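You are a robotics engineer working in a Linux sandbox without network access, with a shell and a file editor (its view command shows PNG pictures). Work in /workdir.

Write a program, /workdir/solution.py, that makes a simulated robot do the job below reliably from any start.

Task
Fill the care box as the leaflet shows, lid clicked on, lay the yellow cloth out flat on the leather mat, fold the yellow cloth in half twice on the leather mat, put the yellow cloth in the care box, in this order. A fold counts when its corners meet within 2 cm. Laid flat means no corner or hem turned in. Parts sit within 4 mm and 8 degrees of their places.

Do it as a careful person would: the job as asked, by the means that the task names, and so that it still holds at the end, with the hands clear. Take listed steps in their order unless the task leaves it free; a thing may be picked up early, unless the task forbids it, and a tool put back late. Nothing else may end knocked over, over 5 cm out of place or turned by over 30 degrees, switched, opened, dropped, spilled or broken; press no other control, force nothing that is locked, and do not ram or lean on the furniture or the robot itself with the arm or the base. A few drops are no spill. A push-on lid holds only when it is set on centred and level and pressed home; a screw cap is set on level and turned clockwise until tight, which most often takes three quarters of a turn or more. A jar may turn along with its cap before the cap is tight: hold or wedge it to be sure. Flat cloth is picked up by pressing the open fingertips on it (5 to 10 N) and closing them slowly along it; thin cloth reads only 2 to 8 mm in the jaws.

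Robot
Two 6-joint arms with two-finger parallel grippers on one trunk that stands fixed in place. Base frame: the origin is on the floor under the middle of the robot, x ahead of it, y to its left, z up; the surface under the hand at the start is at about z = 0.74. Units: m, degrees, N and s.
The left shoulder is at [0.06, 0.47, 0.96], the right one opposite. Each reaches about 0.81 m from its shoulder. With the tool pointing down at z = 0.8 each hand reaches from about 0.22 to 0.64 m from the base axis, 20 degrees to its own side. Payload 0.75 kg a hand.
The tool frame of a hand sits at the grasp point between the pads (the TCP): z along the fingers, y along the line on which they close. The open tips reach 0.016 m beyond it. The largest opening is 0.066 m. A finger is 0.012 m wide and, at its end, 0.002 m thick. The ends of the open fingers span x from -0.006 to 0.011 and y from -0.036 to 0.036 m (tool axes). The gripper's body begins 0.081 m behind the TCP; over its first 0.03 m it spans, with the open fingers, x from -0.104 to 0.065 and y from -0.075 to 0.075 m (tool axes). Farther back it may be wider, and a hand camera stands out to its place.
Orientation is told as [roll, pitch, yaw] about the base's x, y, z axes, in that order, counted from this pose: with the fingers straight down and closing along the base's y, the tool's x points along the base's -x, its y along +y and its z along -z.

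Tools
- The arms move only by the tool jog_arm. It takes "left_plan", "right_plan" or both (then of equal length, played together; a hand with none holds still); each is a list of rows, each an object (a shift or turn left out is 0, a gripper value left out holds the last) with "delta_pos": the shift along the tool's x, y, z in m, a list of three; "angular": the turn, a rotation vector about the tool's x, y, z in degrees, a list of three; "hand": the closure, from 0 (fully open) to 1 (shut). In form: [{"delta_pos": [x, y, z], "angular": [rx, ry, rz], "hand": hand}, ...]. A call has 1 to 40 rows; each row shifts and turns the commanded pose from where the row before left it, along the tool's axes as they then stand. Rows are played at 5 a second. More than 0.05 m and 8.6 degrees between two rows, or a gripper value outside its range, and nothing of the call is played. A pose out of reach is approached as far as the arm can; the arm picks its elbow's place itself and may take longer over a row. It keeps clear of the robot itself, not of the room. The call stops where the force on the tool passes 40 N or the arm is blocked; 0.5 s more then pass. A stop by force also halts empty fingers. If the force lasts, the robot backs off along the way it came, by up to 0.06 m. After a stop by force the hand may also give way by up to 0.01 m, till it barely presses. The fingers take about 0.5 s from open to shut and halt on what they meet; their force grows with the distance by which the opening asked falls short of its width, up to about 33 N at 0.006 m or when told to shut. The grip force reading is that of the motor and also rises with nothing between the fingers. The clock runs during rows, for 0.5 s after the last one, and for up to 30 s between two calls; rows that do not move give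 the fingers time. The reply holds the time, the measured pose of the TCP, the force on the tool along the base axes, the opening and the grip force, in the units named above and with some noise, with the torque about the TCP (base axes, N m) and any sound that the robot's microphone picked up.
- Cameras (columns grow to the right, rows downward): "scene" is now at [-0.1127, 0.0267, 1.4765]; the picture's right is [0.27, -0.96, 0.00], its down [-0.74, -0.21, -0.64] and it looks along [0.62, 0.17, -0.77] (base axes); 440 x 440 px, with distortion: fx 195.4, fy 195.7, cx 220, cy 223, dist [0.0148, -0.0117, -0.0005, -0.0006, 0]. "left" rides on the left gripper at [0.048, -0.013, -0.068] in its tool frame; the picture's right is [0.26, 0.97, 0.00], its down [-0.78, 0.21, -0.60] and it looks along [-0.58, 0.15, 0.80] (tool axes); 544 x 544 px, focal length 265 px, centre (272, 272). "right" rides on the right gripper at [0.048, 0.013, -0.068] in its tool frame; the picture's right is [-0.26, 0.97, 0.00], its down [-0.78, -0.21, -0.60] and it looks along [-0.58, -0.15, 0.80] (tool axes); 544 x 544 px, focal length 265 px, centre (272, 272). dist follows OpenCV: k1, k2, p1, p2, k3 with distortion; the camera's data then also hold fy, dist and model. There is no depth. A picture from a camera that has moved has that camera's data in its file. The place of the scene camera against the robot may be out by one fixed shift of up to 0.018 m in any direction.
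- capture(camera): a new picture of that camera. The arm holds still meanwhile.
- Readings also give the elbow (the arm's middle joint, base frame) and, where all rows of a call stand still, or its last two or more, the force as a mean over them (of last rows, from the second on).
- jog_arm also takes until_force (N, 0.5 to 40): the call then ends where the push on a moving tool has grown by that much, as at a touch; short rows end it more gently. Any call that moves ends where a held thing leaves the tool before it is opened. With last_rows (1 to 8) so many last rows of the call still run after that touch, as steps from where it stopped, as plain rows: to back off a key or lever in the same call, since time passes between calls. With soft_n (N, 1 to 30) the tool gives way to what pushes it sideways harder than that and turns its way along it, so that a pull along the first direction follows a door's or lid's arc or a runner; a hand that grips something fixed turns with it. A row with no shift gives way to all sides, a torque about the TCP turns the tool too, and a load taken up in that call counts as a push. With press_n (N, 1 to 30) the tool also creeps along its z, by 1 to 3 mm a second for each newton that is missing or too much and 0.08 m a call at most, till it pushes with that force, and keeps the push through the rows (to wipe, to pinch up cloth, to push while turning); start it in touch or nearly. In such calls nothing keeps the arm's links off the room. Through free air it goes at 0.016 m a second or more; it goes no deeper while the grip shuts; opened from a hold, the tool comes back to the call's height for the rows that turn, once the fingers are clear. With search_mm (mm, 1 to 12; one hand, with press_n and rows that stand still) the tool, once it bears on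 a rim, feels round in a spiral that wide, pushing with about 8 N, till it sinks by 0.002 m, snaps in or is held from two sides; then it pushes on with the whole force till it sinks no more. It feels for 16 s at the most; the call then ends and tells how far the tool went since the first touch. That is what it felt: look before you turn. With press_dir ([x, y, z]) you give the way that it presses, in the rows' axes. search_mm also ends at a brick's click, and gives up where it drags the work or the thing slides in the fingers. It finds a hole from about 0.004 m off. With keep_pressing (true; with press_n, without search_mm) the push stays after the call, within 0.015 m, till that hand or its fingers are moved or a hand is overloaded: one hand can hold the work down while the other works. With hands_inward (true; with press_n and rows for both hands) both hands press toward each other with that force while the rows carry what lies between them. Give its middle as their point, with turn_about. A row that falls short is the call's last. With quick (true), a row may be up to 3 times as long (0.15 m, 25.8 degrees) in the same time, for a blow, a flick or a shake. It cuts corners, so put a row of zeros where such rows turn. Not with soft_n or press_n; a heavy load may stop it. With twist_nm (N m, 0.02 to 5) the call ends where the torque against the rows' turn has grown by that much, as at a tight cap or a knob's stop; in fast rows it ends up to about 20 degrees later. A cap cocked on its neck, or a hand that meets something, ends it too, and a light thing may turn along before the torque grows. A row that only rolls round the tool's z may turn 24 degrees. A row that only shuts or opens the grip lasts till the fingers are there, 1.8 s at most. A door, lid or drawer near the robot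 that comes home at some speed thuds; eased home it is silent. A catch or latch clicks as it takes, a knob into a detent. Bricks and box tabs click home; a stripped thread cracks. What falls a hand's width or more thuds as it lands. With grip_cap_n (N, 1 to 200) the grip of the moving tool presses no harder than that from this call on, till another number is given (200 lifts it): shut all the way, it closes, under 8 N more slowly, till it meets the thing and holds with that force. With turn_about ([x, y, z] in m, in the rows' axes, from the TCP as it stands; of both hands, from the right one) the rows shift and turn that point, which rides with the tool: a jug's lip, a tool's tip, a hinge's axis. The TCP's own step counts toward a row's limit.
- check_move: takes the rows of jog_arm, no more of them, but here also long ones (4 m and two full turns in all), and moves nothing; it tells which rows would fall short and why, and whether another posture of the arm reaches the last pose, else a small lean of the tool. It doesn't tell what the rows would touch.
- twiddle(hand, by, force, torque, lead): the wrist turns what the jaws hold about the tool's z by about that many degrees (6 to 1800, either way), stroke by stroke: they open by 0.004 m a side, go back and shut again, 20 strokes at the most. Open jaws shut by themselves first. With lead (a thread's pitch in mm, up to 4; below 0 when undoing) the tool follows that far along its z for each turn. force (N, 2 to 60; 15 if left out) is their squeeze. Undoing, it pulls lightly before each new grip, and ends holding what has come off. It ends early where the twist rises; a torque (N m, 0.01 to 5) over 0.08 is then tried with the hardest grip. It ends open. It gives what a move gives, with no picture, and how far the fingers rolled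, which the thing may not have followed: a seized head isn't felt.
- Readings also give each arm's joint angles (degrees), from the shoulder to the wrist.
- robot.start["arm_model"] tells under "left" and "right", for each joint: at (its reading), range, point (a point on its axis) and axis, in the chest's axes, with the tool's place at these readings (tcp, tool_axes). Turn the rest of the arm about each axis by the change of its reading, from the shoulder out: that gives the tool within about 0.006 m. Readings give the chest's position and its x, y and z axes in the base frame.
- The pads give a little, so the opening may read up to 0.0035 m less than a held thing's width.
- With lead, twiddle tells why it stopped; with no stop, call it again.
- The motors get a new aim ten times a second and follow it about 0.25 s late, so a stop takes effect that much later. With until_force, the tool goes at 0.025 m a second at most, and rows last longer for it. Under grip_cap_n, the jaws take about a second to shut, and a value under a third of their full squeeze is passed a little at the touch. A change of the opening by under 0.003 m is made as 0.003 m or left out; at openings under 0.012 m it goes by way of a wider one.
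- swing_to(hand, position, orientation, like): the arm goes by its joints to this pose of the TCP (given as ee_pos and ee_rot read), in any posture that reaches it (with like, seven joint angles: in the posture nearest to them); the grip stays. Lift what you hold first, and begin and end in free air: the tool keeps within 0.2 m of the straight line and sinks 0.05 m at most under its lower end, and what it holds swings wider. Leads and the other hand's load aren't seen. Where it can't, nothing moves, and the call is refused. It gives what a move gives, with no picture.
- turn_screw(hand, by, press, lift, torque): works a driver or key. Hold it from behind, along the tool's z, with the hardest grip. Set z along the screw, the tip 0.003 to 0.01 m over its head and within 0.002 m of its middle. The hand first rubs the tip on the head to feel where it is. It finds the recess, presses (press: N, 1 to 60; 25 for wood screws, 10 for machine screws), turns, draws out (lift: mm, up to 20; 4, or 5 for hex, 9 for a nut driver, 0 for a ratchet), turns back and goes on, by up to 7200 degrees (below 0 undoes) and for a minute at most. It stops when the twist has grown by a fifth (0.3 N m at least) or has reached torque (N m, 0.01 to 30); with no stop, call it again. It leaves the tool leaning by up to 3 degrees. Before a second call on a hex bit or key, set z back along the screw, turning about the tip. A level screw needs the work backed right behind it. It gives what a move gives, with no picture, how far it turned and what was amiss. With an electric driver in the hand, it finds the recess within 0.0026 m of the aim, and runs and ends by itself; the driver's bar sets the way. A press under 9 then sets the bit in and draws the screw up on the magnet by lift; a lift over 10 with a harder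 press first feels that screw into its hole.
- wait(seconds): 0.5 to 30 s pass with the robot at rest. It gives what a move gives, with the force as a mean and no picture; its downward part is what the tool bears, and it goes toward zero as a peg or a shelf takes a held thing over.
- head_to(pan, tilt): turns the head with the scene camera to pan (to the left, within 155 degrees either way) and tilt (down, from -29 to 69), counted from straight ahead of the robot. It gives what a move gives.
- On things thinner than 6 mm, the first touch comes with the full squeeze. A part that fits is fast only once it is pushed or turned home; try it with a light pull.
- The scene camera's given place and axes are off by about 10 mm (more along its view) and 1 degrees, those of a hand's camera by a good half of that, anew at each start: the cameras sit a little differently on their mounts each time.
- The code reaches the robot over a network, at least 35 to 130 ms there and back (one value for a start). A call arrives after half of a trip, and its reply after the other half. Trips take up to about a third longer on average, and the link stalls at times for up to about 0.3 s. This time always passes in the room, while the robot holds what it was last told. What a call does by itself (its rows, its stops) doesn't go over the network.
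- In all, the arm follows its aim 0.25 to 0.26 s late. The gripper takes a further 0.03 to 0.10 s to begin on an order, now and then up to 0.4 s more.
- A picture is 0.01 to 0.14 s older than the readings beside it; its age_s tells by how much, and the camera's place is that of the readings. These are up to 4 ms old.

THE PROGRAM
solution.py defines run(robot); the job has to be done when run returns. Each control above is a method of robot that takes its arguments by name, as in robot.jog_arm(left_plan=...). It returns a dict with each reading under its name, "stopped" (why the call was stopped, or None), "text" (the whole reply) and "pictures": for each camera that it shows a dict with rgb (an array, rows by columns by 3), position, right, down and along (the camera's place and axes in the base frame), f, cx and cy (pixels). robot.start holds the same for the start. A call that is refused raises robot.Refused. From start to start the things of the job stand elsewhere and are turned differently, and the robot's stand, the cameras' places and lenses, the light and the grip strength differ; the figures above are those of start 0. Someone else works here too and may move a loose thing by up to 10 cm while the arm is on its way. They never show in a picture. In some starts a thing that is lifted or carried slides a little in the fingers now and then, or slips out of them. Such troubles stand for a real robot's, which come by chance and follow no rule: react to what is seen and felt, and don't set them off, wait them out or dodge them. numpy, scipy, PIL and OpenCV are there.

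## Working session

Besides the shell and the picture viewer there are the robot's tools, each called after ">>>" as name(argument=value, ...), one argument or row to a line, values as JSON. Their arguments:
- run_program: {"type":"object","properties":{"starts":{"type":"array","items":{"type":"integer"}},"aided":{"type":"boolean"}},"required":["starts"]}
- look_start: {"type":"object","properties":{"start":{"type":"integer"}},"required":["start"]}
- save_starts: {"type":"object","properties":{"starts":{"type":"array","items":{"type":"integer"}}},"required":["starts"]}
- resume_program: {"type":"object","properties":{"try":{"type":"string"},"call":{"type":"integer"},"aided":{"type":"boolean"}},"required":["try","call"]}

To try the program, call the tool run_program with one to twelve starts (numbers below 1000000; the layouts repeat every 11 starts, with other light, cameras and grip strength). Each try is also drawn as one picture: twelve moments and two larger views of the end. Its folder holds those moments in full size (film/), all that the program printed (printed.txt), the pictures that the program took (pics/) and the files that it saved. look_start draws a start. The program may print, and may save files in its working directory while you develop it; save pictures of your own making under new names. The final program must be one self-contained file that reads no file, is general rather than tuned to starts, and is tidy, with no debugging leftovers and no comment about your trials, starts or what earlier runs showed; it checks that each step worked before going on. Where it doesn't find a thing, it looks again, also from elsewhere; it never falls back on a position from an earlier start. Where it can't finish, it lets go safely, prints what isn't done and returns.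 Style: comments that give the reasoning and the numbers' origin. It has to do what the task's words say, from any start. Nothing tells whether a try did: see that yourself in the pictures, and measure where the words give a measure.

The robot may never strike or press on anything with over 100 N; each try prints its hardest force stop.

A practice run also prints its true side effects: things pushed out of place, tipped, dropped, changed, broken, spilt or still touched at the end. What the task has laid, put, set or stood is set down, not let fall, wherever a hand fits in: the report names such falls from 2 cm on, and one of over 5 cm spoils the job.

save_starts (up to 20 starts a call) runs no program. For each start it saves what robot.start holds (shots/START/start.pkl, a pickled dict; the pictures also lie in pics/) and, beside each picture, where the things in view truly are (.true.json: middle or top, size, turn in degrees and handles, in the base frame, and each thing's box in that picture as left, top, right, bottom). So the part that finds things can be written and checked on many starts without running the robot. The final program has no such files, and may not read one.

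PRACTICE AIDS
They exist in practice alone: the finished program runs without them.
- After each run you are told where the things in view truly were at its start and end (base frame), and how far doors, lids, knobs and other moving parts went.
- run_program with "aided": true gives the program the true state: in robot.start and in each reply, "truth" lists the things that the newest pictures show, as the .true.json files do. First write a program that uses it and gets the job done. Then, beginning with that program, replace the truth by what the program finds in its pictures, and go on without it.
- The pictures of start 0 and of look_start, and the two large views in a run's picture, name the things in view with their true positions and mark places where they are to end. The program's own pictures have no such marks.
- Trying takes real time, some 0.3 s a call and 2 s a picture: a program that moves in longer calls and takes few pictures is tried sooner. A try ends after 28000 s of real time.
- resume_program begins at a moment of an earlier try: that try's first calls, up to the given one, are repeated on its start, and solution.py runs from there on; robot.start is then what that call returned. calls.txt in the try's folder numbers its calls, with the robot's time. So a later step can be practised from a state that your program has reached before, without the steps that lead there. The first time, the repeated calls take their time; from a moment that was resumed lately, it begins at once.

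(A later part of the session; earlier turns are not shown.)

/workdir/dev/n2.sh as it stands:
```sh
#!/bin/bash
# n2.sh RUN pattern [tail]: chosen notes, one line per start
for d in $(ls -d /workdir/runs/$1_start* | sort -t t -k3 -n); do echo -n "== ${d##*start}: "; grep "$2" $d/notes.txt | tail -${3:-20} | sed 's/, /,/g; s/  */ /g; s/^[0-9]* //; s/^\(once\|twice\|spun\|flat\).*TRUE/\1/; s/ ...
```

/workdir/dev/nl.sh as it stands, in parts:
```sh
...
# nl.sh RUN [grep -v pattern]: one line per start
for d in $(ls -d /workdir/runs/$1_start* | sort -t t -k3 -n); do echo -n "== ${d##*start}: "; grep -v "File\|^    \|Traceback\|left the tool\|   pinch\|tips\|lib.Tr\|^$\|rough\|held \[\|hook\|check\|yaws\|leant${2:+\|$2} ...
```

```bash
cd /workdir && dev/n2.sh 166 'P end\|PACKET\|crease' | cut -c1-220
```

```text
== 2: crease 0.032|end A [463,379] D [-3,-3] B [11,-5,1] C [17,-7,3] 759|PACKET False 325.5|
== 5: crease 0.174|creased A [447,321] D [-1,-1] B [13,-66,5] C [8,-77,3] 763|end A [458,333] D [-1,-2] B [16,13,10] C [27,-51,18] 782|PACKET False 404.9|
== 9: crease 0.075|end A [452,327] D [-4,-1] B [-2,1,4] C [7,-6,3] 761|crease 0.075|PACKET True 354.8|
== 16: crease 0.059|end A [458,319] D [-3,-6] B [-11,21,3] C [-31,2,3] 768|PACKET False 350.1|
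== 23: crease 0.042|end A [453,313] D [-6,5] B [-4,27,0] C [10,13,3] 762|PACKET False 512.2|
== 24: crease 0.053|end A [465,323] D [-6,-4] B [5,-16,1] C [5,-19,2] 758|crease 0.053|PACKET True 358.1|
== 25: crease 0.05|end A [452,319] D [-3,-2] B [-17,24,0] C [7,6,3] 761|crease 0.05|PACKET True 322.6|
== 26: crease 0.028|end A [465,330] D [-3,-1] B [13,-13,3] C [16,-13,5] 758|crease 0.028|PACKET True 327.5|
== 27: crease 0.19|creased A [454,321] D [-4,-1] B [-1,-1,6] C [7,-7,6] 775|end A [458,317] D [-4,-2] B [-1,-2,7] C [11,-10,6] 775|crease 0.198|PACKET False 402.9|
== 29: crease 0.233|creased A [450,323] D [-4,-1] B [-4,-35,2] C [6,-50,1] 764|end A [478,352] D [-4,-1] B [8,-16,17] C [15,-46,0] 764|PACKET False 392.6|
== 31: crease 0.058|end A [447,348] D [0,-9] B [-12,-32,2] C [14,-25,3] 759|PACKET False 366.7|
== 32: crease 0.061|end A [468,322] D [-3,-3] B [2,-17,2] C [4,-9,9] 757|crease 0.061|PACKET True 320.3|
```

```bash
cd /workdir && dev/n2.sh 166 'trailed\|lying\|again\|FLAT\|flat\|taut' | cut -c1-170
```

```text
== 2: lying 0.62|flat 0.97 z749 [283,285,291,291,396,417]|taut 0.954 [284,288,285,284] [399,407] [107,111,104,109] [445,177] 0 TRUE 0.95 z749 [403,409]|FLAT 178.7|trailed
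== 5: lying 0.65|flat 0.97 z749 [286,288,291,291,403,414]|taut 0.962 [284,289,292,287] [406,409] [100,109,97,100] [440,177] 0 TRUE 0.98 z749 [407,412]|FLAT 179.4|trailed 
== 9: lying 0.62|flat 0.98 z749 [283,290,292,293,399,419]|taut 0.955 [283,289,287,286] [403,407] [106,109,98,107] [443,174] 0 TRUE 0.96 z749 [405,410]|FLAT 175.7|trailed 
== 16: lying 0.67|flat 0.96 z749 [285,286,290,293,399,417]|taut 0.959 [286,291,286,286] [403,409] [105,105,102,107] [441,179] 0 TRUE 0.95 z749 [407,411]|FLAT 165.8|traile
== 23: lying 0.66|flat 0.93 z763 [230,279,285,287,364,399]|taut 0.934 [285,287,264,288] [386,408] [104,107,111,103] [430,175] 0 TRUE 0.94 z763 [364,411]|taut 0.919 [286,2
== 24: lying 0.64|flat 0.97 z749 [281,285,292,293,397,417]|taut 0.952 [283,289,288,285] [401,408] [104,105,95,106] [447,177] 0 TRUE 0.95 z749 [402,410]|FLAT 183.4|trailed
== 25: lying 0.64|flat 0.96 z749 [284,285,290,291,397,416]|taut 0.975 [289,291,288,286] [405,411] [104,109,102,107] [430,177] 0 TRUE 0.98 z750 [407,412]|FLAT 166.8|traile
== 26: lying 0.66|flat 0.97 z750 [286,286,291,292,398,419]|taut 0.970 [288,290,290,288] [407,410] [100,106,100,107] [445,179] 0 TRUE 0.98 z750 [409,411]|FLAT 170.1|traile
== 27: lying 0.64|flat 0.98 z748 [286,289,291,291,399,419]|taut 0.973 [285,291,290,288] [407,408] [104,109,102,105] [439,179] 0 TRUE 0.98 z748 [410,409]|FLAT 181.3|traile
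== 29: lying 0.62|flat 0.99 z749 [283,288,293,294,400,419]|taut 0.963 [284,291,290,286] [405,409] [107,107,97,102] [442,178] 2 TRUE 0.96 z748 [407,412]|FLAT 175.8|trailed
== 31: lying 0.66|flat 0.97 z749 [285,286,292,293,400,417]|taut 0.974 [285,294,291,289] [410,409] [107,103,99,104] [436,180] -1 TRUE 0.99 z750 [412,412]|FLAT 174.6|traile
== 32: lying 0.62|flat 0.97 z749 [282,287,293,294,400,417]|taut 0.970 [287,292,291,285] [407,410] [107,104,100,102] [438,177] 0 TRUE 0.97 z749 [409,410]|FLAT 168.3|traile
```

```bash
cd /workdir && cat dev/n2.sh; for s in 2 5 9 16 23 24 25 26 27 29 31 32; do echo "== $s"; sed -n '/^FLAT/,$p' runs/166_start$s/printed.txt | cut -c1-150 | grep -v '^$' | tail -n +2 | awk '/PACKET/{p=1} p' | head -30; done
```

```text
#!/bin/bash
# n2.sh RUN pattern [tail]: chosen notes, one line per start
for d in $(ls -d /workdir/runs/$1_start* | sort -t t -k3 -n); do echo -n "== ${d##*start}: "; grep "$2" $d/notes.txt | tail -${3:-20} | sed 's/, /,/g; s/  */ /g; s/^[0-9]* //; s/^\(once\|twice\|spun\|flat\).*TRUE/\1/; s/width 0.0*/w/; s/^P //'"; s/'//g" | cut -c1-120 | tr '\n' '|'; echo; done
== 2
== 5
== 9
== 16
== 23
== 24
== 25
== 26
== 27
== 29
== 31
== 32
```

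```bash
cd /workdir && cat src/i_cloth.py
```

```text
# ----------------------------------------------------------------------------
# Handling the cloth
# ----------------------------------------------------------------------------
PRESS_REACH = 0.575      # a hand that presses needs some bend left in its arm
LEFT_PINCH_REACH = 0.7   # from the shoulder, along the table: a corner farther off is left to the right hand
FARTHEST = 0.725         # from the shoulder, along the table; farther off, a hand leans by over 45 degrees
GATHER = 0.044           # the least opening that raises a pleat: narrower, the cloth stays flat
INSIDE = 0.011           # from a hem to the fingers' middle
SLACK = 0.004            # left in the hem between the hands, so that it is not torn out of them
SQUEEZE = 15             # well over the friction of the pressed fingertips
PATIENCE = 480           # seconds of work on the cloth after which it is not laid out afresh


class Cloth:
    """Lays the cloth out, folds it twice and puts it into the box."""

    def __init__(self, body, eyes):
        self.body, self.eyes = body, eyes
        self.z = eyes.mat[2] + 0.001
        # The cloth's place: on the mat's near right part, where both hands reach its sides.
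        self.middle = at_height(eyes.mat, self.z) - [0.025, np.clip(eyes.mat[1] - 0.177, 0, 0.035), 0]
        self.untouched, self.give_up_at = True, body.state["time"] + PATIENCE

    # -- single moves ------------------------------------------------------------
    def carried(self, hand, point, yaw):
        """The most upright pose with the fingertips at a point."""
        return at_tips(point, self.body.arms[hand].leaning(np.asarray(point), yaw))

    def touching(self, hand, point, yaw, least=0.0, level=True):
        """The pose with the fingertips' lowest edge on a point."""
        axes = self.body.arms[hand].leaning(point, yaw, level, least, PRESS_REACH)
        pos, axes = at_tips(point, axes)
        return pos + 0.0045 * np.clip(axes[2, 0] / 0.15, -1, 1) * axes[:, 0], axes

    def come_down(self, hand, pose, opening, within=0.001):
        body = self.body
        if body.travel(hand, *raised(pose, 0.03), opening=opening) or body.move(hand, raised(pose, 0.012), step=0.02):
            raise Miss("the hand's way was blocked")
        body.settle(hand, within=within, tries=3)
        if body.move(hand, raised(pose, 0.001), step=0.01):
            raise Miss("the fingers met something hard")

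    def holds(self, hand):
        return 0.0007 < self.body.width(hand) < 0.025

    def seat(self, hand, pose, opening, within, force=7):
        """Presses the open fingertips on the cloth; again, if the joints give way along their closing line."""
        body, (pos, axes) = self.body, pose
        # Pressing tips the hand away from the shoulder by a degree, which would unload the farther finger.
        aim = at_tips(pos + axes @ PAD, rot(np.radians(0.7) * np.cross(UP, heading(body.arms[hand].outward(pos)))) @ axes)
        for _ in range(3):
            self.come_down(hand, aim, opening)
            body.press(hand, force, [{}] * 5)
            miss = at_height(body.pose(hand)[0] - pose[0], 0)
            if abs(miss @ pose[1][:, 1]) < within:
                break
            aim = aim[0] - miss, aim[1]
        note("   pinch", hand, (1000 * (body.pose(hand)[0] - pose[0])).round(1), round(attitude_parts(pose[1])[1]), _)

    def gather(self, hand, start, end, shift, force, squeeze):
        """Moves the pressed fingers slowly from one opening to another, while the hand shifts."""
        body = self.body
        (pos, axes), steps = body.aim[hand], np.linspace(0, 1, 1 + int(np.ceil(abs(start - end) / 0.0072)))[1:]
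        rows = body.rows(hand, [(pos + t * shift, axes) for t in steps])
        for row, t in zip(rows, steps):
            row["hand"] = 1 - (start + t * (end - start)) / MAX_OPEN
        stopped = body.press(hand, force, rows + [{}], grip_cap_n=squeeze)
        # A pleat that settles reads as a slip, and ends the call before the fingers are shut.
        if not end and (stopped or body.width(hand) > 0.006):
            body.press(hand, force, [{"hand": 1.0}, {}, {}], grip_cap_n=200)
        note("   width", body.width(hand))

    def tipped(self, pose, inward, slope):
        """The pose, rolled so that the outer one of the open fingers is the lower one."""
        return at_tips(pose[0] + pose[1] @ PAD, rot(slope * np.cross(inward, UP)) @ pose[1])

    def pinch(self, hand, pose, within=0.0013, force=7):
        """Raises a pleat of the top layer and grips it."""
        self.seat(hand, pose, GATHER, within, force)
        self.gather(hand, GATHER, 0.0, np.zeros(3), force, SQUEEZE)
        return self.holds(hand)

    def plough(self, edge, inward, step, opening):
        """Grips all layers at an edge; a pinch from above takes only the top one.

        One finger stands still on the cloth and pins its layers.  The other, lower by
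        `step`, comes along the mat and ploughs the edge up against it.
        """
        yaw = 45 * self.body.arms["left"].sign
        pose = self.touching("left", at_height(edge, self.z + step / 2) + (opening / 2 - 0.005) * inward,
                             yaw + wrap(bearing(inward) + 90 - yaw, 180))
        self.seat("left", self.tipped(pose, inward, step / opening), opening, 0.0013, 7)
        self.gather("left", opening, 0.0, 0.6 * opening * inward, 7, 200)
        return self.holds("left")

    def unplough(self, inward, opening):
        """Opens the pressed fingers about the inner one, so that the outer one draws the edge out flat again."""
        self.body.set_opening(["left"], 0.012, grip_cap_n=200)
        self.body.press("left", 5, [{}] * 2)
        self.gather("left", 0.012, opening, (0.012 - opening) / 2 * inward, 5, 200)

    def give_up_grip(self, hand):
        self.body.shift(hand, 0.035 * UP, step=0.015)
        self.body.set_opening([hand], MAX_OPEN, grip_cap_n=200)

    def rub(self, hand, force, *way, step=0.006):
        """Presses on where the hand stands, and goes on pressing through some poses."""
        body, poses = self.body, []
        body.press(hand, force + 3, [{}] * 4)   # the joints' friction may pass for a lighter touch
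        for pose in way:
            poses += body.line(hand, poses[-1] if poses else body.aim[hand], pose, step, turn=6)
        body.press(hand, force, body.rows(hand, poses))

    def carry(self, *way, step=0.02):
        """Moves the hands that hold the cloth through {hand: pose} way points."""
        body, hands = self.body, list(way[0])
        for _ in range(2):                      # a row may fall short at a joint's limit; the rest of the way is tried again
            if len(hands) == 2:
                body.move_both(*way, step=step)
            else:
                body.move(hands[0], *(goal[hands[0]] for goal in way), step=step)
            if not all(self.holds(hand) for hand in hands):
                raise Miss("the cloth slipped")
            if not (body.state["stopped"] or body.short):
                return
            way = way[np.argmin([norm(goal[hands[0]][0] - body.aim[hands[0]][0]) for goal in way]):]
        raise Miss("the hand's way was blocked")

    def let_go(self, hands, opening, back, rise=0.05):
        """Opens the fingers slowly, draws them out along their length, and rises upright."""
        body, plans = self.body, {}
        body.set_opening(hands, opening, 3)
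        for hand in hands:
            start = pos, axes = body.aim[hand]
            out = pos - back * axes[:, 2], axes
            above = self.carried(hand, out[0] + axes @ PAD + rise * UP, attitude_parts(axes)[0])
            plans[hand] = body.rows(hand, body.line(hand, start, out, 0.01) + body.line(hand, out, above, 0.02))
        body.play(plans)
        body.set_opening(hands, MAX_OPEN, grip_cap_n=200)

    def unhand(self, hand, outward):
        """Lets go of a hem that stands up between leaning fingers.

        The lower finger backs away level, so that the hem slides down its face and is not dragged.
        """
        body = self.body
        pos, axes = body.aim[hand]
        apart = axes[:, 1] * np.sign(axes[:, 1] @ outward)
        body.set_opening([hand], 0.012)         # opening reads as a slip, and would end the next call
        widths = np.linspace(0.012, 0.06, 6)
        rows = body.rows(hand, [(pos + w / 2 * (apart - 2 * apart[2] * UP), axes) for w in widths])
        for row, width in zip(rows, widths):
            row["hand"] = 1 - width / MAX_OPEN
        if body.play({hand: rows + [{}]}):
            body.set_opening([hand], widths[-1], 2)
        body.shift(hand, 0.05 * UP, step=0.015)
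        body.set_opening([hand], MAX_OPEN, grip_cap_n=200)

    def smooth(self, sheet):
        """Holds the folded cloth down near its middle corner, and strokes its layers out to the opposite one."""
        body, way = self.body, unit(sheet.ahead + sheet.left)
        start = at_height(sheet.corners[0] + 0.02 * way, self.z + 0.004)
        away = at_height(start - body.arms["right"].shoulder, 0)
        if norm(away) > FARTHEST + 0.003:
            self.slide(sheet.centre, sheet.centre - (norm(away) - FARTHEST + 0.012) * unit(away), 0)
            return self.smooth(self.look(sheet.centre - 0.02 * sheet.left, 0.28, 0.004))
        corner = start + 0.185 * way
        body.travel("left", *at_tips(corner + 0.08 * UP, attitude(bearing(way))))
        self.come_down("right", self.touching("right", start, bearing(away)), 0.012, within=0.003)
        body.press("right", 10, [{}] * 4)
        note("   pin", (1000 * (body.fingertips("right") - start)).round(), round(attitude_parts(body.aim["right"][1])[1]))
        axes = attitude(bearing(way), 12, bearing(-way))
        self.come_down("left", at_tips(corner - 0.075 * way, axes), 0.03, within=0.002)
        self.rub("left", 2, at_tips(corner + 0.005 * way, axes))
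        body.shift("left", 0.04 * UP, step=0.015)
        body.shift("right", 0.04 * UP, step=0.015)
        body.set_opening(HANDS, MAX_OPEN)
        return self.look(sheet.centre, 0.28, 0.004)

    def slide(self, start, end, yaw, turn=0.0):
        """Shifts and turns the folded cloth under the open fingertips: its layers cling to each other."""
        self.come_down("left", at_tips(start + 0.002 * UP, attitude(yaw)), MAX_OPEN, within=0.002)
        self.rub("left", 4, *(at_tips(start + t * (end - start) + 0.003 * UP, attitude(yaw + t * turn)) for t in (0.5, 1)))
        self.body.shift("left", 0.04 * UP, step=0.015)

    # -- looking -----------------------------------------------------------------
    def rough_look(self, park=True):
        """The outline in the scene picture; with free hands, their cameras search too if need be."""
        table = Area((0.22, -0.45), (0.72, 0.68), 0.003)
        if park:
            self.body.park()
        try:
            return Sheet([self.eyes.shoot("scene")], table, self.z + 0.005)
        except Miss:
            return Sheet(self.eyes.wide_views() if park else [], table, self.z + 0.005)

    def look(self, target, distance, height=0.0):
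        """The outline from two sides or more, so that the fingers hide none of it."""
        self.body.park("right")
        views, area = [], Area.around(target, 0.6 * distance, 0.001)
        for count, (nearer, farther, yaw, tilt) in enumerate(((0.1, 1.14, -95, 12), (0, 1, 0, -4), (0, 1.1, -45, 4))):
            view = self.eyes.look("left", target - [nearer * distance, 0, 0], farther * distance, yaw, tilt=tilt)
            views += [view] if view else []
            sheet = Sheet(views, area, self.z + height) if count and views else None
            if sheet and not sheet.hidden:
                break
            if count: note("   hidden")
        if not sheet:
            raise Miss("the cloth is not to be seen")
        return sheet

    def close_look(self, hand, place):
        """The corner at a place, seen from above by the hand that is to pinch it; failing that, any tip there."""
        found = []
        for turn in (0, -45, 45):
            view = self.eyes.look(hand, place, 0.22, self.body.arms[hand].outward(place) + turn)
            found += seen_corners(view, Area.around(place, 0.12, 0.0007), self.z) if view else []
            found = sorted((corner for corner in found if norm(corner.tip - place) < (0.075 if corner.square else 0.03)),
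                           key=lambda corner: (not corner.square, norm(corner.tip - place)))
            if found and found[0].square:
                break
        if not found:
            raise Miss("a corner of the cloth was lost from sight")
        return found[0]

    def corners(self, hand, target):
        """The square corners that lie low, anticlockwise.  A raised fold may look like one, so heights are triangulated."""
        seen, tips = [], []
        for turn in (-75, 0, 75):
            view = self.eyes.look(hand, target, 0.32, self.body.arms[hand].outward(target) + turn)
            seen += [(corner, view) for corner in (seen_corners(view, Area.around(target, 0.27, 0.001), self.z) if view else [])]
        for first, _ in seen:
            same = [(corner, view) for corner, view in seen if norm(corner.tip - first.tip) < 0.02]
            if len({id(view) for corner, view in same if corner.square}) > 1:
                tip = meeting_point([(view.pos, corner.tip) for corner, view in same])
                if abs(tip[2] - self.z) < 0.009 and all(norm(tip - other) > 0.03 for other in tips):
                    tips.append(at_height(tip, self.z))
        note("   tips", [(1000 * tip[:2]).round().tolist() for tip in tips])
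        return sorted(tips, key=lambda tip: bearing(tip - target))

    # -- laying out --------------------------------------------------------------
    def take(self, hand, place, slope=0.0):
        """Pinches a corner by the hem that is to be the cloth's side.  Returns the hand's yaw against that hem.

        `slope` is the cloth's rise from the corner inwards.
        """
        arm = self.body.arms[hand]
        for attempt, (deeper, force) in enumerate(((0.0, 9), (0.0, 11), (0.006, 14))):
            corner = self.close_look(hand, place)
            hems = corner.hems[::-1] if hand == "left" else corner.hems
            if attempt and norm(corner.tip - place) > 0.008:    # it went along with the finger that bore the load
                slope += 0.02 * np.sign((place - corner.tip) @ hems[0])
            place = corner.tip
            note("   take", hand, (1000 * corner.tip[:2]).round().tolist(), corner.square, [round(bearing(h)) for h in hems])
            for along, across in (hems, hems[::-1]):            # by the other hem only if the arm has to
                point = place + (GATHER / 2 + 0.007 + deeper) * along + (INSIDE + 0.003 + deeper) * across
                yaw = bearing(along) + 90 * arm.sign            # this way round, the camera ends on the outside
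                pose = self.touching(hand, point, yaw + 180 * (abs(wrap(yaw - arm.outward(point))) > 140))
< truncated lines 259-394 >
... both(-0.018, 0.055), both(-0.04, 0.02))
            lying = self.rough_look(park=False).share
            note("   lying", round(lying, 2))
            if lying > 0.38:                    # the hands hide a third to a half of an open cloth
                break
        else:                                   # bunched up under the hands, it would slide off the table
            self.carry(both(0.0, 0.08), both(0.12, 0.04))
            raise Miss("the cloth did not open")
        body.set_opening(HANDS, 0.03, 2)
        body.move_both(both(-0.046, 0.03), both(-0.04, 0.08), step=0.015)
        body.set_opening(HANDS, MAX_OPEN, grip_cap_n=200)

    def draw_back(self):
        """Draws the cloth to its place by the middle of its far hem."""
        for inside, opening in ((0.012, 0.0), (0.028, MAX_OPEN), (0.028, MAX_OPEN)):
            sheet = self.look(self.middle - [0.02, 0, 0], 0.42)
            start = sheet.edge((sheet.corners[1] + sheet.corners[2]) / 2, sheet.ahead) - inside * sheet.ahead
            end = self.middle + [CLOTH_SIDE / 2 - inside, 0, 0]
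            if norm(start - end) < 0.022 or sheet.share < 0.65:
                break
            self.come_down("left", self.touching("left", start, 0, level=opening > 0), opening, within=0.002)
            self.rub("left", 4, raised(self.touching("left", end, 0, level=opening > 0), 0.001))
            self.body.shift("left", 0.03 * UP, step=0.015)
            self.body.set_opening(["left"], MAX_OPEN)
        return sheet

    def stretch(self, sheet, pull=0.007):
        """Pulls the cloth taut from its near left to its far right corner."""
        body, ends = self.body, {}
        now, wanted = unit(sheet.corners[3] - sheet.corners[1]), heading(135)
        for hand, corner, side, inside in (("left", 3, 1, 0.045), ("right", 1, -1, 0.095)):
            start = sheet.corners[corner] - side * inside * now
            end = self.middle + side * (CLOTH_SIDE / np.sqrt(2) - inside + pull) * wanted
            ends[hand], away = end - start, at_height(start - body.arms[hand].shoulder, 0)
            start = start - max(norm(away) - FARTHEST, 0) * unit(away)
            self.come_down(hand, self.touching(hand, start, bearing(away)), 0.03, within=0.002)
        for hand in HANDS:
            body.press(hand, 7, [{}] * 4)
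        body.move_both({hand: (body.aim[hand][0] + ends[hand], body.aim[hand][1]) for hand in HANDS}, step=0.004)
        body.move_both({hand: raised(body.aim[hand], 0.04) for hand in HANDS}, step=0.015)
        body.set_opening(HANDS, MAX_OPEN)
        return self.look(self.middle, 0.42)

    def is_flat(self, sheet):
        """Slight waves make the outline up to 0.015 smaller than the cloth; a turned-in corner takes 0.02 and more off a side."""
        return sheet.is_rectangle(0.288, 0.288, 0.014) and sheet.angles.max() < 120 and sheet.share > 0.93

    def is_late(self):
        return self.body.state["time"] > self.give_up_at

    def lay_out(self):
        """Works on the cloth, from whatever state, till it lies flat at its place."""
        for _ in range(8):
            if self.is_late():
                break
            try:
                self.spread(*self.get_pair())
                sheet = self.draw_back()
                tell("flat", sheet)
                for _ in range(2 * (sheet.share > 0.85)):
                    sheet = self.stretch(sheet)
                    tell("taut", sheet)
                    if self.is_flat(sheet):
                        return sheet
            except Miss as miss:
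                self.recover(miss)
        raise Trouble("the cloth does not lie flat")

    def recover(self, miss):
        print(f"{miss}; trying again")
        self.put_down()

    def put_down(self):
        """Lowers what the hands still hold of the cloth, and lets go."""
        body, plans = self.body, {}
        for hand in HANDS:
            if self.holds(hand):
                low = self.carried(hand, at_height(body.fingertips(hand), self.z + 0.03), attitude_parts(body.aim[hand][1])[0])
                plans[hand] = body.rows(hand, body.line(hand, body.aim[hand], low, 0.02))
        if plans:
            body.play(plans)
        body.back_off(*HANDS)

    # -- folding -----------------------------------------------------------------
    def side_grips(self, sheet):
        """The middles of the left and right sides, and the way from the right one to the left one."""
        corners = sheet.corners
        middles = {"right": (corners[0] + corners[1]) / 2, "left": (corners[2] + corners[3]) / 2}
        left = unit(middles["left"] - middles["right"])
        return sheet.edge(middles["left"], left), sheet.edge(middles["right"], -left), left

    def ridge(self, held):
        """Returns the poses in which the hands carry the cloth's middle line, by shift, height and lean.

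        `held` are the poses in which they pinched its ends.
        """
        near = np.cross(UP, unit(at_height(held["left"][0] - held["right"][0], 0)))

        def both(nearer, height, lean):
            poses = {}
            for hand, (pos, axes) in held.items():
                arm, tips = self.body.arms[hand], pos + TIP * axes[:, 2] + nearer * near + height * UP
                axes = rot(np.radians(lean) * np.cross(UP, near)) @ axes
                for _ in range(20):             # leant back towards the shoulder as far as the reach asks
                    if arm.stretch(tips - TIP * axes[:, 2], axes) > arm.REACH:
                        axes = rot(np.radians(1) * np.cross(heading(arm.outward(tips)), UP)) @ axes
                poses[hand] = tips - TIP * axes[:, 2], axes
            return poses
        return both

    def drape(self, both, back, lean):
        """Lifts the cloth by its middle line, and lays the two hanging halves down together.

        The halves hang 0.13 m low.  The hands first drag their mere ends towards the robot, which
        turns both the same way, and then come down on a curve that keeps them taut.
        """
        body = self.body
        self.carry(both(0, 0.16, 5), step=0.015)
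        probe("up")
        self.carry(both(-back, 0.155, lean), step=0.015)
        body.settle(*HANDS, within=0.004, tries=2)
        self.carry(*(both(nearer - back, height, lean) for nearer, height in (
            (0, 0.128), (0.045, 0.118), (0.11, 0.098), (0.16, 0.06), (0.195, 0.012), (0.215, 0.002))), step=0.012)
        note("   q", [np.round(body.state[h + "_joint angles"][4:]).astype(int).tolist() for h in HANDS], [round(1000 * body.fingertips(h)[2]) for h in HANDS])
        body.set_opening(HANDS, 0.02, 3)
        body.move_both({hand: (pos - 0.03 * axes[:, 2], axes) for hand, (pos, axes) in body.aim.items()},
                       {hand: (pos + [0, -0.07 * body.arms[hand].sign, 0.07], axes) for hand, (pos, axes) in body.aim.items()}, step=0.012)
        body.set_opening(HANDS, MAX_OPEN, grip_cap_n=200)

    def pinch_edge(self, hand, edge, inward, lean):
        """Pinches the cloth at a point of its edge, along that edge.  Returns the hand's pose."""
        body = self.body
        for inside, force in ((INSIDE, 7), (INSIDE + 0.003, 11), (INSIDE + 0.006, 15)):
            if self.pinch(hand, self.touching(hand, edge + inside * inward, bearing(inward), lean), force=force):
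                return body.pose(hand)
            self.give_up_grip(hand)
        raise Miss("the cloth's edge was not gripped")

    def fold_once(self, sheet):
        left_side, right_side, left = self.side_grips(sheet)
        held = {"left": self.pinch_edge("left", left_side, -left, 0),
                "right": self.pinch_edge("right", right_side - 0.002 * np.cross(left, UP) - 0.001 * left, left, 24)}
        self.drape(self.ridge(held), 0.1, 15)
        sheet = self.look(self.middle, 0.34, 0.001)
        tell("once", sheet)
        probe("once")
        # Corners that miss each other by 0.02 make the strip 0.01 wider at that end.
        if not (sheet.is_rectangle(0.143, 0.291, 0.016) and sheet.sides[0] < 0.149 and sheet.sides[2] < 0.154 and sheet.share < 0.502):
            raise Miss("the first fold is uneven")
        return sheet

    def turn_to(self, sheet, place, turn, yaw):
        """Turns the folded cloth by some quarter turns, and squares it up at a place."""
        turn += yaw - sheet.yaw
        for _ in range(4):
            self.slide(sheet.centre, at_height(place, sheet.centre[2]), -turn / 2, 1.05 * turn + 4 * np.sign(turn))     # the cloth lags a little
            sheet = self.look(place, 0.36, sheet.centre[2] - self.z)
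            tell("spun", sheet)
            turn = yaw - sheet.yaw
            if abs(turn) < 6 and norm((sheet.centre - place)[:2]) < 0.015:
                break
        return sheet

    def near_corner(self, sheet):
        """The strip's near left corner, which the scene camera sees past the left hand."""
        outline = Sheet([self.eyes.shoot("scene")], Area.around(sheet.corners[3], 0.06, 0.001), self.z).outline
        outward = outline @ (sheet.left - sheet.ahead)
        return outline[outward > outward.max() - 0.004].mean(0)

    def moved_edge(self, point, left):
        """How far the strip's left edge, beside the left hand, has shifted to the left at a point, and its turn."""
        view, across, found = self.eyes.shoot("left"), np.arange(-0.02, 0.03, 0.0005), []
        for along in np.arange(-0.05, 0.025, 0.005):
            line = view.project(point + along * np.cross(left, UP) + np.outer(across, left))
            cloth, mat = (sample(view.mask(name), line) > 0.5 for name in ("cloth", "reddish"))
            found += [(along, across[edge]) for edge in np.flatnonzero(cloth[:-10] & ~cloth[1:-9] & mat[10:])[:1]]
        if len(found) < 8:
            return 0.0, 0.0
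        slope, shift = np.polyfit(*np.transpose(found), 1)
        return shift, np.degrees(slope)

    def take_edge(self, sheet, where, step, opening, thickest=np.inf):
        """Ploughs up the edge that `where` picks on a sheet, as (point, inward).  Returns the sheet as it lay.

        A grip thicker than `thickest` holds a rolled-up edge, and is made once more with the inner finger lighter.
        """
        steps_left = [step, step - 0.001, step + 0.0015]
        while steps_left:
            edge, inward = where(sheet)
            if self.plough(edge, inward, steps_left.pop(0), opening):
                if self.body.width("left") < thickest:
                    return sheet
                self.unplough(inward, opening)
                steps_left, thickest = [step + 0.001, step, step - 0.001], np.inf
            self.give_up_grip("left")
            sheet = self.look(sheet.centre, 0.34, sheet.centre[2] - self.z)
            probe("back")
        raise Miss("the folded cloth was not gripped")

    def fold_twice(self, sheet):
        """Takes both layers at the right end and lays them on the left end."""
        sheet = self.take_edge(sheet, lambda now: (now.edge(now.corners[1] - 0.07 * now.ahead, -now.left), now.left),
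                               0.0035, 0.05, thickest=0.0067)
        body, left, ahead, corner = self.body, sheet.left, sheet.ahead, self.near_corner(sheet)
        probe("shut")
        snap("shut")
        start, axes = body.fingertips("left"), body.pose("left")[1]
        end = sheet.edge(sheet.corners[2] - 0.067 * ahead, left)
        goal = end - 0.042 * left + 0.016 * UP

        def on_arc(t, lean):
            tips = start + (goal - start) * (1 - np.cos(np.pi * t)) / 2 + 0.08 * np.sin(np.pi * t) * UP
            turned = rot(-np.radians(lean) * ahead) @ axes
            return {"left": (tips - TIP * turned[:, 2], turned)}

        # The lean in mid-air tips the loose corners over to the proper side.
        self.carry(*(on_arc(t, np.interp(t, [0, 0.45, 0.6], [0, 45, 0])) for t in np.linspace(0.05, 1, 20)), step=0.015)
        body.settle("left", within=0.002, tries=2)
        probe("landed")
        snap("landed")
        # The lower half may have been dragged along.  The upper one, lying on it, makes its corner seem 0.003 nearer.
        shift, turn = self.moved_edge(end, left)
        along = np.clip((self.near_corner(sheet) - corner) @ ahead + 0.003, -0.02, 0.02)
        note("   EDGE", round(1000 * shift, 1), round(turn, 1), round(1000 * along, 1))
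        goal = goal + shift * left + (along + np.radians(turn) * 0.042) * ahead
        left, ahead, axes = (about_z(turn) @ way for way in (left, ahead, axes))
        self.carry(on_arc(1, 0), on_arc(1, 49), step=0.01)
        self.unhand("left", left)
        sheet = self.look(sheet.centre + 0.07 * left, 0.28, 0.004)
        probe("mid")
        tell("laid", sheet)
        sheet = self.smooth(sheet)
        if sheet.is_creased():
            probe("creased")
            sheet = self.smooth(sheet)
        tell("twice", sheet)
        probe("end")
        return sheet

    def is_packet(self, sheet):
        """An even packet covers 0.23 to 0.245 of the cloth's area; halves that lie 0.02 askew cover 0.25 and more."""
        return sheet.is_rectangle(0.145, 0.145, 0.02) and 0.225 < sheet.share < 0.2485 and not sheet.is_creased()

    def fold(self):
        """Lays the cloth out and folds it; while there is time, an uneven fold is opened and made afresh."""
        while True:
            try:
                sheet = self.fold_twice(self.fold_once(self.lay_out()))
                if self.is_packet(sheet) or self.is_late():
                    return sheet
                print("the second fold is uneven; trying again")
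            except Miss as miss:
                self.recover(miss)

    # -- into the box ------------------------------------------------------------
    def stow(self, sheet):
        """Drags the cloth into the tray by its first fold: held at any other edge, its layers shift."""
        tray = placed(self.eyes.find_box(), [*TRAY, BOX_FLOOR - BOX_HEIGHT])
        place = np.array([tray[0], self.middle[1] + 0.03, sheet.centre[2]])
        sheet = self.turn_to(sheet, place, -90, 0)
        probe("turned")
        sheet = self.take_edge(sheet, lambda now: (now.edge(now.centre, now.left), -now.left), 0.003, 0.045)
        probe("shut")
        way = [[tray[0], sheet.centre[1] + 0.09, self.z + 0.042], tray + [0, -0.09, 0.04], tray + [0, -0.02, 0.035], tray + [0, 0.045, 0.017]]
        self.carry(*({"left": at_tips(point, attitude(0))} for point in way), step=0.015)
        self.let_go(["left"], 0.03, 0.0)
        for _ in range(3):
            sheet = self.look(tray, 0.28, tray[2] - self.z + 0.005)
            tell("stowed", sheet)
            gap = at_height(tray - sheet.centre, 0)
            if norm(gap) < 0.012:
                break
            start = sheet.centre + 0.03 * unit(gap)
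            self.slide(start, start + gap, -90)
        probe("stowed")
        if abs((sheet.outline - tray) @ about_z(self.eyes.box[3]))[:, :2].max() > TRAY_SIZE[0] / 2:
            raise Trouble("the cloth does not lie in the tray")
```

```bash
cd /workdir && sed -n 256,398p src/i_cloth.py
```

```text
                point = place + (GATHER / 2 + 0.007 + deeper) * along + (INSIDE + 0.003 + deeper) * across
                yaw = bearing(along) + 90 * arm.sign            # this way round, the camera ends on the outside
                pose = self.touching(hand, point, yaw + 180 * (abs(wrap(yaw - arm.outward(point))) > 140))
                yaw, tilt, _ = attitude_parts(pose[1])
                if tilt < 45 and arm.reaches(*pose):
                    if self.pinch(hand, self.tipped(pose, along, slope), within=0.004, force=force):
                        return wrap(yaw - bearing(hems[0]))
                    self.give_up_grip(hand)
                    break
            else:
                break
        raise Miss("a corner of the cloth was not gripped")

    def bring(self, hand, *way):
        """Carries the cloth through (point, yaw) way points."""
        self.carry(*({hand: self.carried(hand, point, yaw)} for point, yaw in way))

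    def take_pair(self, left, right, slope):
        """Takes two neighbouring corners as they lie."""
        body = self.body
        body.park("right")
        yaws = {"left": self.take("left", left, slope)}
        tips, axes = body.fingertips("left"), body.aim["left"][1]
        slack = 0.26 - norm(left - right)
        if slack > 0.01:                        # the hem lets this hand go out of the other one's way
            self.carry({"left": at_tips(tips + 0.03 * UP, axes)})
            tips = tips + [0.025, slack, 0.05]
            self.carry({"left": at_tips(tips, body.arms["left"].leaning(tips, attitude_parts(axes)[0], least=30))})
        try:
            return {"right": self.take("right", right), **yaws}
        except Miss:
            body.back_off("right")
            self.carry({"left": (body.aim["left"][0] + [0, 0.02, 0.01], body.aim["left"][1])})
            return {"right": self.take("right", right), **yaws}

    def take_tip(self, hand, place, outward, inside=0.027):
        """Pinches the outermost tip near a place.  The fingers close across it, so it may be flat or bunched."""
        arm = self.body.arms[hand]
        for deeper, force in ((0.0, 9), (0.006, 12), (0.015, 14)):
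            view = self.eyes.look(hand, place, 0.22, arm.outward(place))
            outline = Sheet([view] if view else [], Area.around(place, 0.1, 0.001), self.z).outline
            outline = np.roll(outline, -np.argmax(outline @ outward), 0)
            place, inward = outline[0], unit(outline[35] + outline[-35] - 2 * outline[0] - 0.02 * outward)
            point = place + (inside + deeper) * inward
            note("   tip", hand, (1000 * place[:2]).round().tolist(), round(bearing(inward)))
            for yaw in (bearing(inward), bearing(-inward), arm.outward(point)):
                pose = self.touching(hand, point, yaw)
                if abs(wrap(yaw - arm.outward(point))) < 150 and attitude_parts(pose[1])[1] < 45 and arm.reaches(*pose):
                    if self.pinch(hand, pose, within=0.004, force=force):
                        return
                    self.give_up_grip(hand)
                    break
        raise Miss("a tip of the cloth was not gripped")

    def trail(self):
        """Lets the cloth hang from the left hand and trails it across the mat.  Returns its end, which is a corner."""
        tips = self.body.fingertips("left")
        self.bring("left", (tips + 0.2 * UP, attitude_parts(self.body.aim["left"][1])[0]), *((self.middle + shift, -90) for shift in (
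            [0, -0.1, 0.42], [-0.01, -0.21, 0.42], [-0.01, -0.21, 0.36], [-0.02, -0.01, 0.22], [-0.02, 0.15, 0.025])))
        outline = self.rough_look(park=False).outline
        return at_height(outline[np.argmin(outline[:, 1])], self.z)

    def untangle(self, sheet):
        """Gets hold of two neighbouring corners of a cloth that shows none.

        Held by any point, the cloth hangs with a corner lowest, and held by that one, with the opposite one lowest.
        Held by both of these, it hangs with the other two lowest.
        """
        body, outward = self.body, heading(60)
        end, inside = at_height(sheet.outline[np.argmax(sheet.outline @ outward)], self.z), 0.04
        if norm((end - body.arms["left"].shoulder)[:2]) > LEFT_PINCH_REACH - 0.04:
            self.take_tip("right", end, outward)
            tips, end = body.fingertips("right"), at_height([0.38, 0.02], self.z)
            self.bring("right", (tips + 0.04 * UP, 60), (end + 0.02 * UP, 60))
            self.let_go(["right"], 0.03, 0.0)
        body.park("right")
        for enough in (0.33, 0.28, 0.28, 0.28):         # trailed, the diagonal of 0.42 shows 0.29 to 0.36
            self.take_tip("left", end, outward, inside)
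            end, outward = self.trail(), heading(-90)
            length = norm((end - body.fingertips("left"))[:2])
            note("   trailed", round(1000 * length))
            probe("trail")
            if length > enough:
                break
            self.let_go(["left"], 0.03, 0.0)
            inside = 0.027 if length > 0.22 else 0.04
        else:
            raise Miss("the cloth stays tangled")
        self.take_tip("right", end, outward)
        apart = max(norm(body.fingertips("left") - body.fingertips("right")) - 0.01, 0.3)

        def both(ahead, height):
            return {hand: self.carried(hand, self.middle + [ahead, side * apart / 2 - 0.06, height], -90 * side)
                    for hand, side in zip(HANDS, (1, -1))}

        self.carry(both(-0.04, 0.12), both(0.02, 0.27), both(0.16, 0.26), both(0.16, 0.2), both(0.09, 0.18),
                   both(-0.01, 0.15), both(-0.09, 0.09), both(-0.14, 0.02), step=0.025)
        self.let_go(["left"], 0.03, 0.0)
        body.park("left")
        probe("triangle")
        outline = self.rough_look(park=False).outline   # well inside the two corners, the pinch takes the upper one alone
        self.take_tip("left", at_height(outline[np.argmax(outline[:, 0])], self.z), heading(0), 0.045)
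        probe("apex")
        return {"left": -45, "right": 45}

    def get_pair(self):
        """Gets hold of two neighbouring corners, however the cloth lies.  Returns the hands' yaws, and their grips' slack."""
        sheet, heaped, self.untouched = self.rough_look(), self.untouched, False
        note("rough", sheet.centre, round(sheet.share, 2), heaped)
        # A folded cloth's outline has corners that are none of its own; the first heap's or a spread one's has not.
        if heaped or sheet.share > 0.7:
            tips = self.corners("right" if sheet.centre[1] < self.middle[1] - 0.16 else "left", sheet.centre)
            pairs = [(left, right) for left, right in zip(tips, tips[1:] + tips[:1])
                     if (0.15 if heaped else 0.25) < norm(right - left) < 0.32 and -120 < bearing(right - left) < -10]
            pair = min(pairs, key=lambda pair: pair[0][0] + pair[1][0], default=None)
            if pair and norm((pair[0] - self.body.arms["left"].shoulder)[:2]) < LEFT_PINCH_REACH:
                return self.take_pair(*pair, slope=0.02 * heaped), SLACK
        return self.untangle(sheet), 0.035

    def spread(self, yaws, slack):
        """Lifts the cloth by two neighbouring corners and lays it on the mat, towards the robot."""
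        body = self.body
        note("   yaws", yaws)
        apart = CLOTH_SIDE - 2 * (INSIDE + 0.002) - slack
        edge = self.middle - [CLOTH_SIDE / 2, 0, 0]

        def both(ahead, height, aside=0.0, narrower=0.0):
            return {hand: self.carried(hand, edge + [ahead, aside + side * (apart - narrower) / 2, height], yaws[hand])
                    for hand, side in zip(HANDS, (1, -1))}

        aside = min(np.mean([body.fingertips(hand)[1] for hand in HANDS]) - edge[1], 0)
        self.carry({hand: raised(body.aim[hand], 0.05) for hand in HANDS},
                   both(0.065, 0.26, 0.8 * aside, 0.03), both(0.105, 0.36, 0.45 * aside, 0.01), step=0.025)
        for shakes in range(3):
            if shakes:
                self.carry(both(0.0, 0.1), both(0.065, 0.26, 0, 0.01), both(0.105, 0.36, 0, 0.01), step=0.025)
                self.carry(*[both(0.13, 0.325, 0, 0.01), both(0.105, 0.36, 0, 0.01)] * 4, step=0.045)
            self.carry(both(0.245, 0.31), step=0.025)
            self.carry(both(0.29, 0.275), both(0.17, 0.19), both(0.05, 0.1), both(-0.018, 0.055), both(-0.04, 0.02))
            lying = self.rough_look(park=False).share
            note("   lying", round(lying, 2))
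            if lying > 0.38:                    # the hands hide a third to a half of an open cloth
                break
```

```bash
cd /workdir && for s in 2 5 9 16 23 24 25 26 27 29 31 32; do echo "== $s"; awk '/P once/{p=1} p' runs/166_start$s/notes.txt | sed 's/, /,/g; s/  */ /g' | cut -c1-130 | awk '{print} /PACKET/{exit}' | grep -v 'crease 0\|pin \|^$'; done
```

```text
== 2
148 P once A [454,327] D [-3,-2] CB [-1,-3] 758
161 pinch left [ 1.2 -0.6 -0.2] 4 1
162 width 0.0029
164 P shut A [456,324] D [-4,-1] CB [-2,-2] 769
169 P landed A [434,341] D [-3,-2] B [13,-66,23] C [11,-56,19] 789
173 EDGE 8.1 11.1 -13.4
185 P mid A [434,341] D [-3,-2] B [9,-6,11] C [15,-34,3] 769
185 laid 0.255 [152,134,156,142] [205,209] [102,100,105,107] [387,255] 10 TRUE 0.27 z769 [4,11,13,29,37,37]
207 twice 0.253 [149,136,162,136] [209,204] [102,96,105,103] [412,297] 7 TRUE 0.26 z759 [4,6,12,14,18,20]
208 P end A [463,379] D [-3,-3] B [11,-5,1] C [17,-7,3] 759
208 PACKET False 325.5
== 5
171 P once A [461,327] D [-3,0] CB [3,-2] 756
178 pinch left [0.7 0. 0.1] 4 0
179 width 0.0022
181 P shut A [462,327] D [-3,0] CB [-17,2] 766
186 P landed A [457,339] D [-3,0] B [-19,-90,23] C [-37,-85,15] 786
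190 EDGE 10.9 3.3 -1.3
202 P mid A [457,339] D [-3,0] B [0,-72,8] C [-6,-79,2] 766
202 laid 0.235 [154,136,146,130] [195,205] [100,93,94,97] [394,269] 5 TRUE 0.24 z766 [3,9,72,72,79,79]
240 P creased A [447,321] D [-1,-1] B [13,-66,5] C [8,-77,3] 763
262 twice 0.238 [136,157,162,125] [213,194] [114,107,55,98] [404,261] 4 TRUE 0.24 z782 [2,21,23,56,58,65]
263 P end A [458,333] D [-1,-2] B [16,13,10] C [27,-51,18] 782
263 PACKET False 404.9
== 9
166 P once A [463,321] D [-4,0] CB [1,-3] 757
173 pinch left [ 0.8 -0.6 0.3] 4 0
174 width 0.002
176 P shut A [464,323] D [-4,-1] CB [-4,9] 761
181 P landed A [457,340] D [-4,-1] B [-4,-74,11] C [-10,-80,14] 797
185 EDGE 19.1 0.3 -6.0
197 P mid A [457,340] D [-4,-1] B [-5,0,5] C [-17,-12,7] 767
197 laid 0.247 [148,145,145,143] [202,208] [102,99,97,96] [389,265] 2 TRUE 0.26 z767 [1,4,5,17,17,21]
232 twice 0.242 [145,142,144,142] [206,199] [102,97,110,102] [385,252] 1 TRUE 0.26 z761 [2,3,4,9,11,12]
233 P end A [452,327] D [-4,-1] B [-2,1,4] C [7,-6,3] 761
233 PACKET True 354.8
== 16
153 P once A [458,325] D [-4,-7] CB [-18,-7] 758
173 pinch left [ 2.7 -1.1 0.4] 4 2
174 width 0.0022
176 P shut A [458,325] D [-4,-7] CB [-15,6] 764
181 P landed A [461,329] D [-4,-8] B [-34,-69,14] C [-57,-61,33] 781
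185 EDGE 4.0 1.6 -0.2
197 P mid A [461,329] D [-4,-8] B [-23,8,9] C [-46,-19,12] 780
197 laid 0.252 [136,135,145,148] [192,206] [136,130,121,95] [396,256] 7 TRUE 0.26 z780 [9,24,25,35,43,50]
234 twice 0.246 [125,162,139,142] [207,195] [134,130,100,100] [390,251] 4 TRUE 0.25 z768 [7,24,28,28,29,31]
235 P end A [458,319] D [-3,-6] B [-11,21,3] C [-31,2,3] 768
235 PACKET False 350.1
== 23
273 P once A [454,320] D [-5,5] CB [-1,4] 756
292 pinch left [ 0.1 2. -0.2] 4 2
293 width 0.0034
295 P shut A [457,316] D [-6,6] CB [2,-1] 762
300 P landed A [456,314] D [-5,6] B [-41,-71,30] C [-37,-71,28] 785
304 EDGE -2.7 1.5 -3.7
316 P mid A [456,314] D [-5,6] B [-14,24,0] C [-18,-1,11] 789
316 laid 0.247 [147,159,133,133] [201,202] [108,99,109,98] [382,255] 5 TRUE 0.26 z789 [8,15,18,20,25,28]
338 twice 0.260 [147,146,139,151] [211,201] [100,91,125,111] [381,259] 2 TRUE 0.27 z762 [8,16,18,20,22,27]
339 P end A [453,313] D [-6,5] B [-4,27,0] C [10,13,3] 762
339 PACKET False 512.2
== 24
153 P once A [465,331] D [-5,-3] CB [1,-3] 766
174 pinch left [ 0.7 1.9 -0.4] 4 2
175 width 0.0029
177 P shut A [466,333] D [-5,-3] CB [-4,-3] 767
182 P landed A [463,335] D [-5,-3] B [-11,-77,14] C [-15,-79,11] 782
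186 EDGE 4.5 2.3 -3.8
198 P mid A [463,335] D [-5,-3] B [3,-14,1] C [0,-17,1] 770
198 laid 0.252 [142,148,146,145] [197,213] [117,95,105,96] [406,254] 3 TRUE 0.26 z770 [4,6,14,14,15,17]
234 twice 0.244 [137,148,145,143] [201,203] [109,96,108,98] [403,245] 1 TRUE 0.25 z758 [3,7,16,17,19,20]
235 P end A [465,323] D [-6,-4] B [5,-16,1] C [5,-19,2] 758
235 PACKET True 358.1
== 25
140 P once A [452,324] D [-3,0] CB [0,0] 756
145 pinch left [ 1. -0.5 3. ] 4 0
146 width 0.0024
148 P shut A [452,324] D [-3,0] CB [-2,-5] 765
153 P landed A [454,331] D [-3,-1] B [-24,-72,16] C [-17,-67,16] 784
157 EDGE 5.0 1.1 3.9
169 P mid A [454,331] D [-3,-1] B [-20,-41,41] C [-9,-32,27] 787
169 laid 0.241 [152,145,145,129] [192,210] [110,90,97,98] [382,261] 4 TRUE 0.25 z787 [3,14,32,33,43,46]
204 twice 0.245 [146,141,138,141] [205,196] [111,101,117,131] [379,255] 2 TRUE 0.25 z761 [4,9,13,29,30,30]
205 P end A [452,319] D [-3,-2] B [-17,24,0] C [7,6,3] 761
205 PACKET True 322.6
== 26
169 P once A [462,323] D [-4,-1] CB [1,-2] 755
174 pinch left [-0. -0.7 -0. ] 4 0
175 width 0.0044
177 P shut A [463,325] D [-4,-1] CB [-3,-2] 767
182 P landed A [460,330] D [-4,0] B [-10,-76,15] C [-13,-77,11] 781
186 EDGE 7.5 3.1 -0.9
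198 P mid A [460,330] D [-4,0] B [8,-14,12] C [6,-15,12] 759
198 laid 0.256 [153,134,158,143] [204,212] [97,95,120,97] [400,257] 0 TRUE 0.26 z759 [2,4,16,16,18,18]
221 twice 0.246 [148,132,160,139] [210,200] [102,94,112,104] [404,258] 0 TRUE 0.26 z758 [3,3,18,20,21,22]
222 P end A [465,330] D [-3,-1] B [13,-13,3] C [16,-13,5] 758
222 PACKET True 327.5
== 27
172 P once A [460,317] D [-6,-1] CB [-5,-3] 760
192 pinch left [ 2. -3.7 0. ] 4 2
193 width 0.002
195 P shut A [460,316] D [-5,-1] CB [-13,2] 767
200 P landed A [451,325] D [-4,-1] B [-4,-72,14] C [-20,-72,21] 789
204 EDGE 6.4 3.0 -5.4
216 P mid A [451,325] D [-4,-1] B [-5,-5,16] C [-20,-15,16] 776
216 laid 0.247 [146,144,147,143] [204,206] [100,101,97,97] [385,250] 4 TRUE 0.27 z776 [4,4,7,18,21,25]
240 P creased A [454,321] D [-4,-1] B [-1,-1,6] C [7,-7,6] 775
262 twice 0.245 [147,132,157,141] [209,200] [104,97,107,96] [389,245] 0 TRUE 0.25 z775 [2,3,4,14,15,17]
263 P end A [458,317] D [-4,-2] B [-1,-2,7] C [11,-10,6] 775
263 PACKET False 402.9
== 29
151 P once A [452,323] D [-4,0] CB [-1,0] 756
171 pinch left [-2.6 1.2 0.2] 4 2
172 width 0.0024
174 P shut A [453,322] D [-5,0] CB [-5,1] 765
179 P landed A [447,336] D [-5,0] B [-1,-64,3] C [-6,-57,24] 791
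183 EDGE 12.2 -0.2 -2.5
195 P mid A [447,336] D [-5,0] B [-5,-57,1] C [-1,-54,3] 769
195 laid 0.249 [153,141,146,136] [198,208] [100,97,96,109] [387,264] 2 TRUE 0.26 z769 [5,5,54,54,57,57]
232 P creased A [450,323] D [-4,-1] B [-4,-35,2] C [6,-50,1] 764
256 twice 0.249 [143,140,144,134] [193,203] [117,92,124,100] [423,281] 3 TRUE 0.25 z764 [4,18,19,31,48,49]
257 P end A [478,352] D [-4,-1] B [8,-16,17] C [15,-46,0] 764
257 PACKET False 392.6
== 31
156 P once A [456,337] D [-1,-9] CB [-11,-9] 760
176 pinch left [-1.9 -0.6 0.4] 4 2
178 width 0.0064
180 P shut A [459,339] D [-2,-9] CB [-16,-5] 761
185 P landed A [453,362] D [-1,-9] B [-29,-50,1] C [-18,-84,46] 790
189 EDGE 25.3 2.6 -1.9
201 P mid A [453,362] D [-1,-9] B [-27,-38,0] C [-7,-38,32] 776
201 laid 0.268 [148,164,145,142] [204,219] [103,101,100,98] [392,279] 4 TRUE 0.28 z776 [9,20,30,39,39,47]
252 twice 0.256 [152,155,142,140] [206,210] [103,88,111,97] [390,264] 4 TRUE 0.26 z759 [9,21,26,27,29,34]
253 P end A [447,348] D [0,-9] B [-12,-32,2] C [14,-25,3] 759
253 PACKET False 366.7
== 32
158 P once A [461,323] D [-2,-3] CB [-2,-4] 756
165 pinch left [-0.2 0.2 -0.7] 4 0
166 width 0.0031
168 P shut A [462,323] D [-3,-4] CB [-2,-10] 785
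173 P landed A [462,323] D [-2,-3] B [-45,-17,20] C [-39,-61,55] 798
177 EDGE 1.2 -3.1 2.4
189 P mid A [462,323] D [-2,-3] B [-15,-8,5] C [-14,-21,19] 765
189 laid 0.251 [148,149,143,144] [203,211] [101,99,96,96] [389,249] 1 TRUE 0.27 z765 [4,13,14,17,22,25]
211 twice 0.239 [143,133,151,138] [204,196] [99,100,113,97] [396,250] 0 TRUE 0.25 z757 [4,8,9,10,15,17]
212 P end A [468,322] D [-3,-3] B [2,-17,2] C [4,-9,9] 757
212 PACKET True 320.3
```

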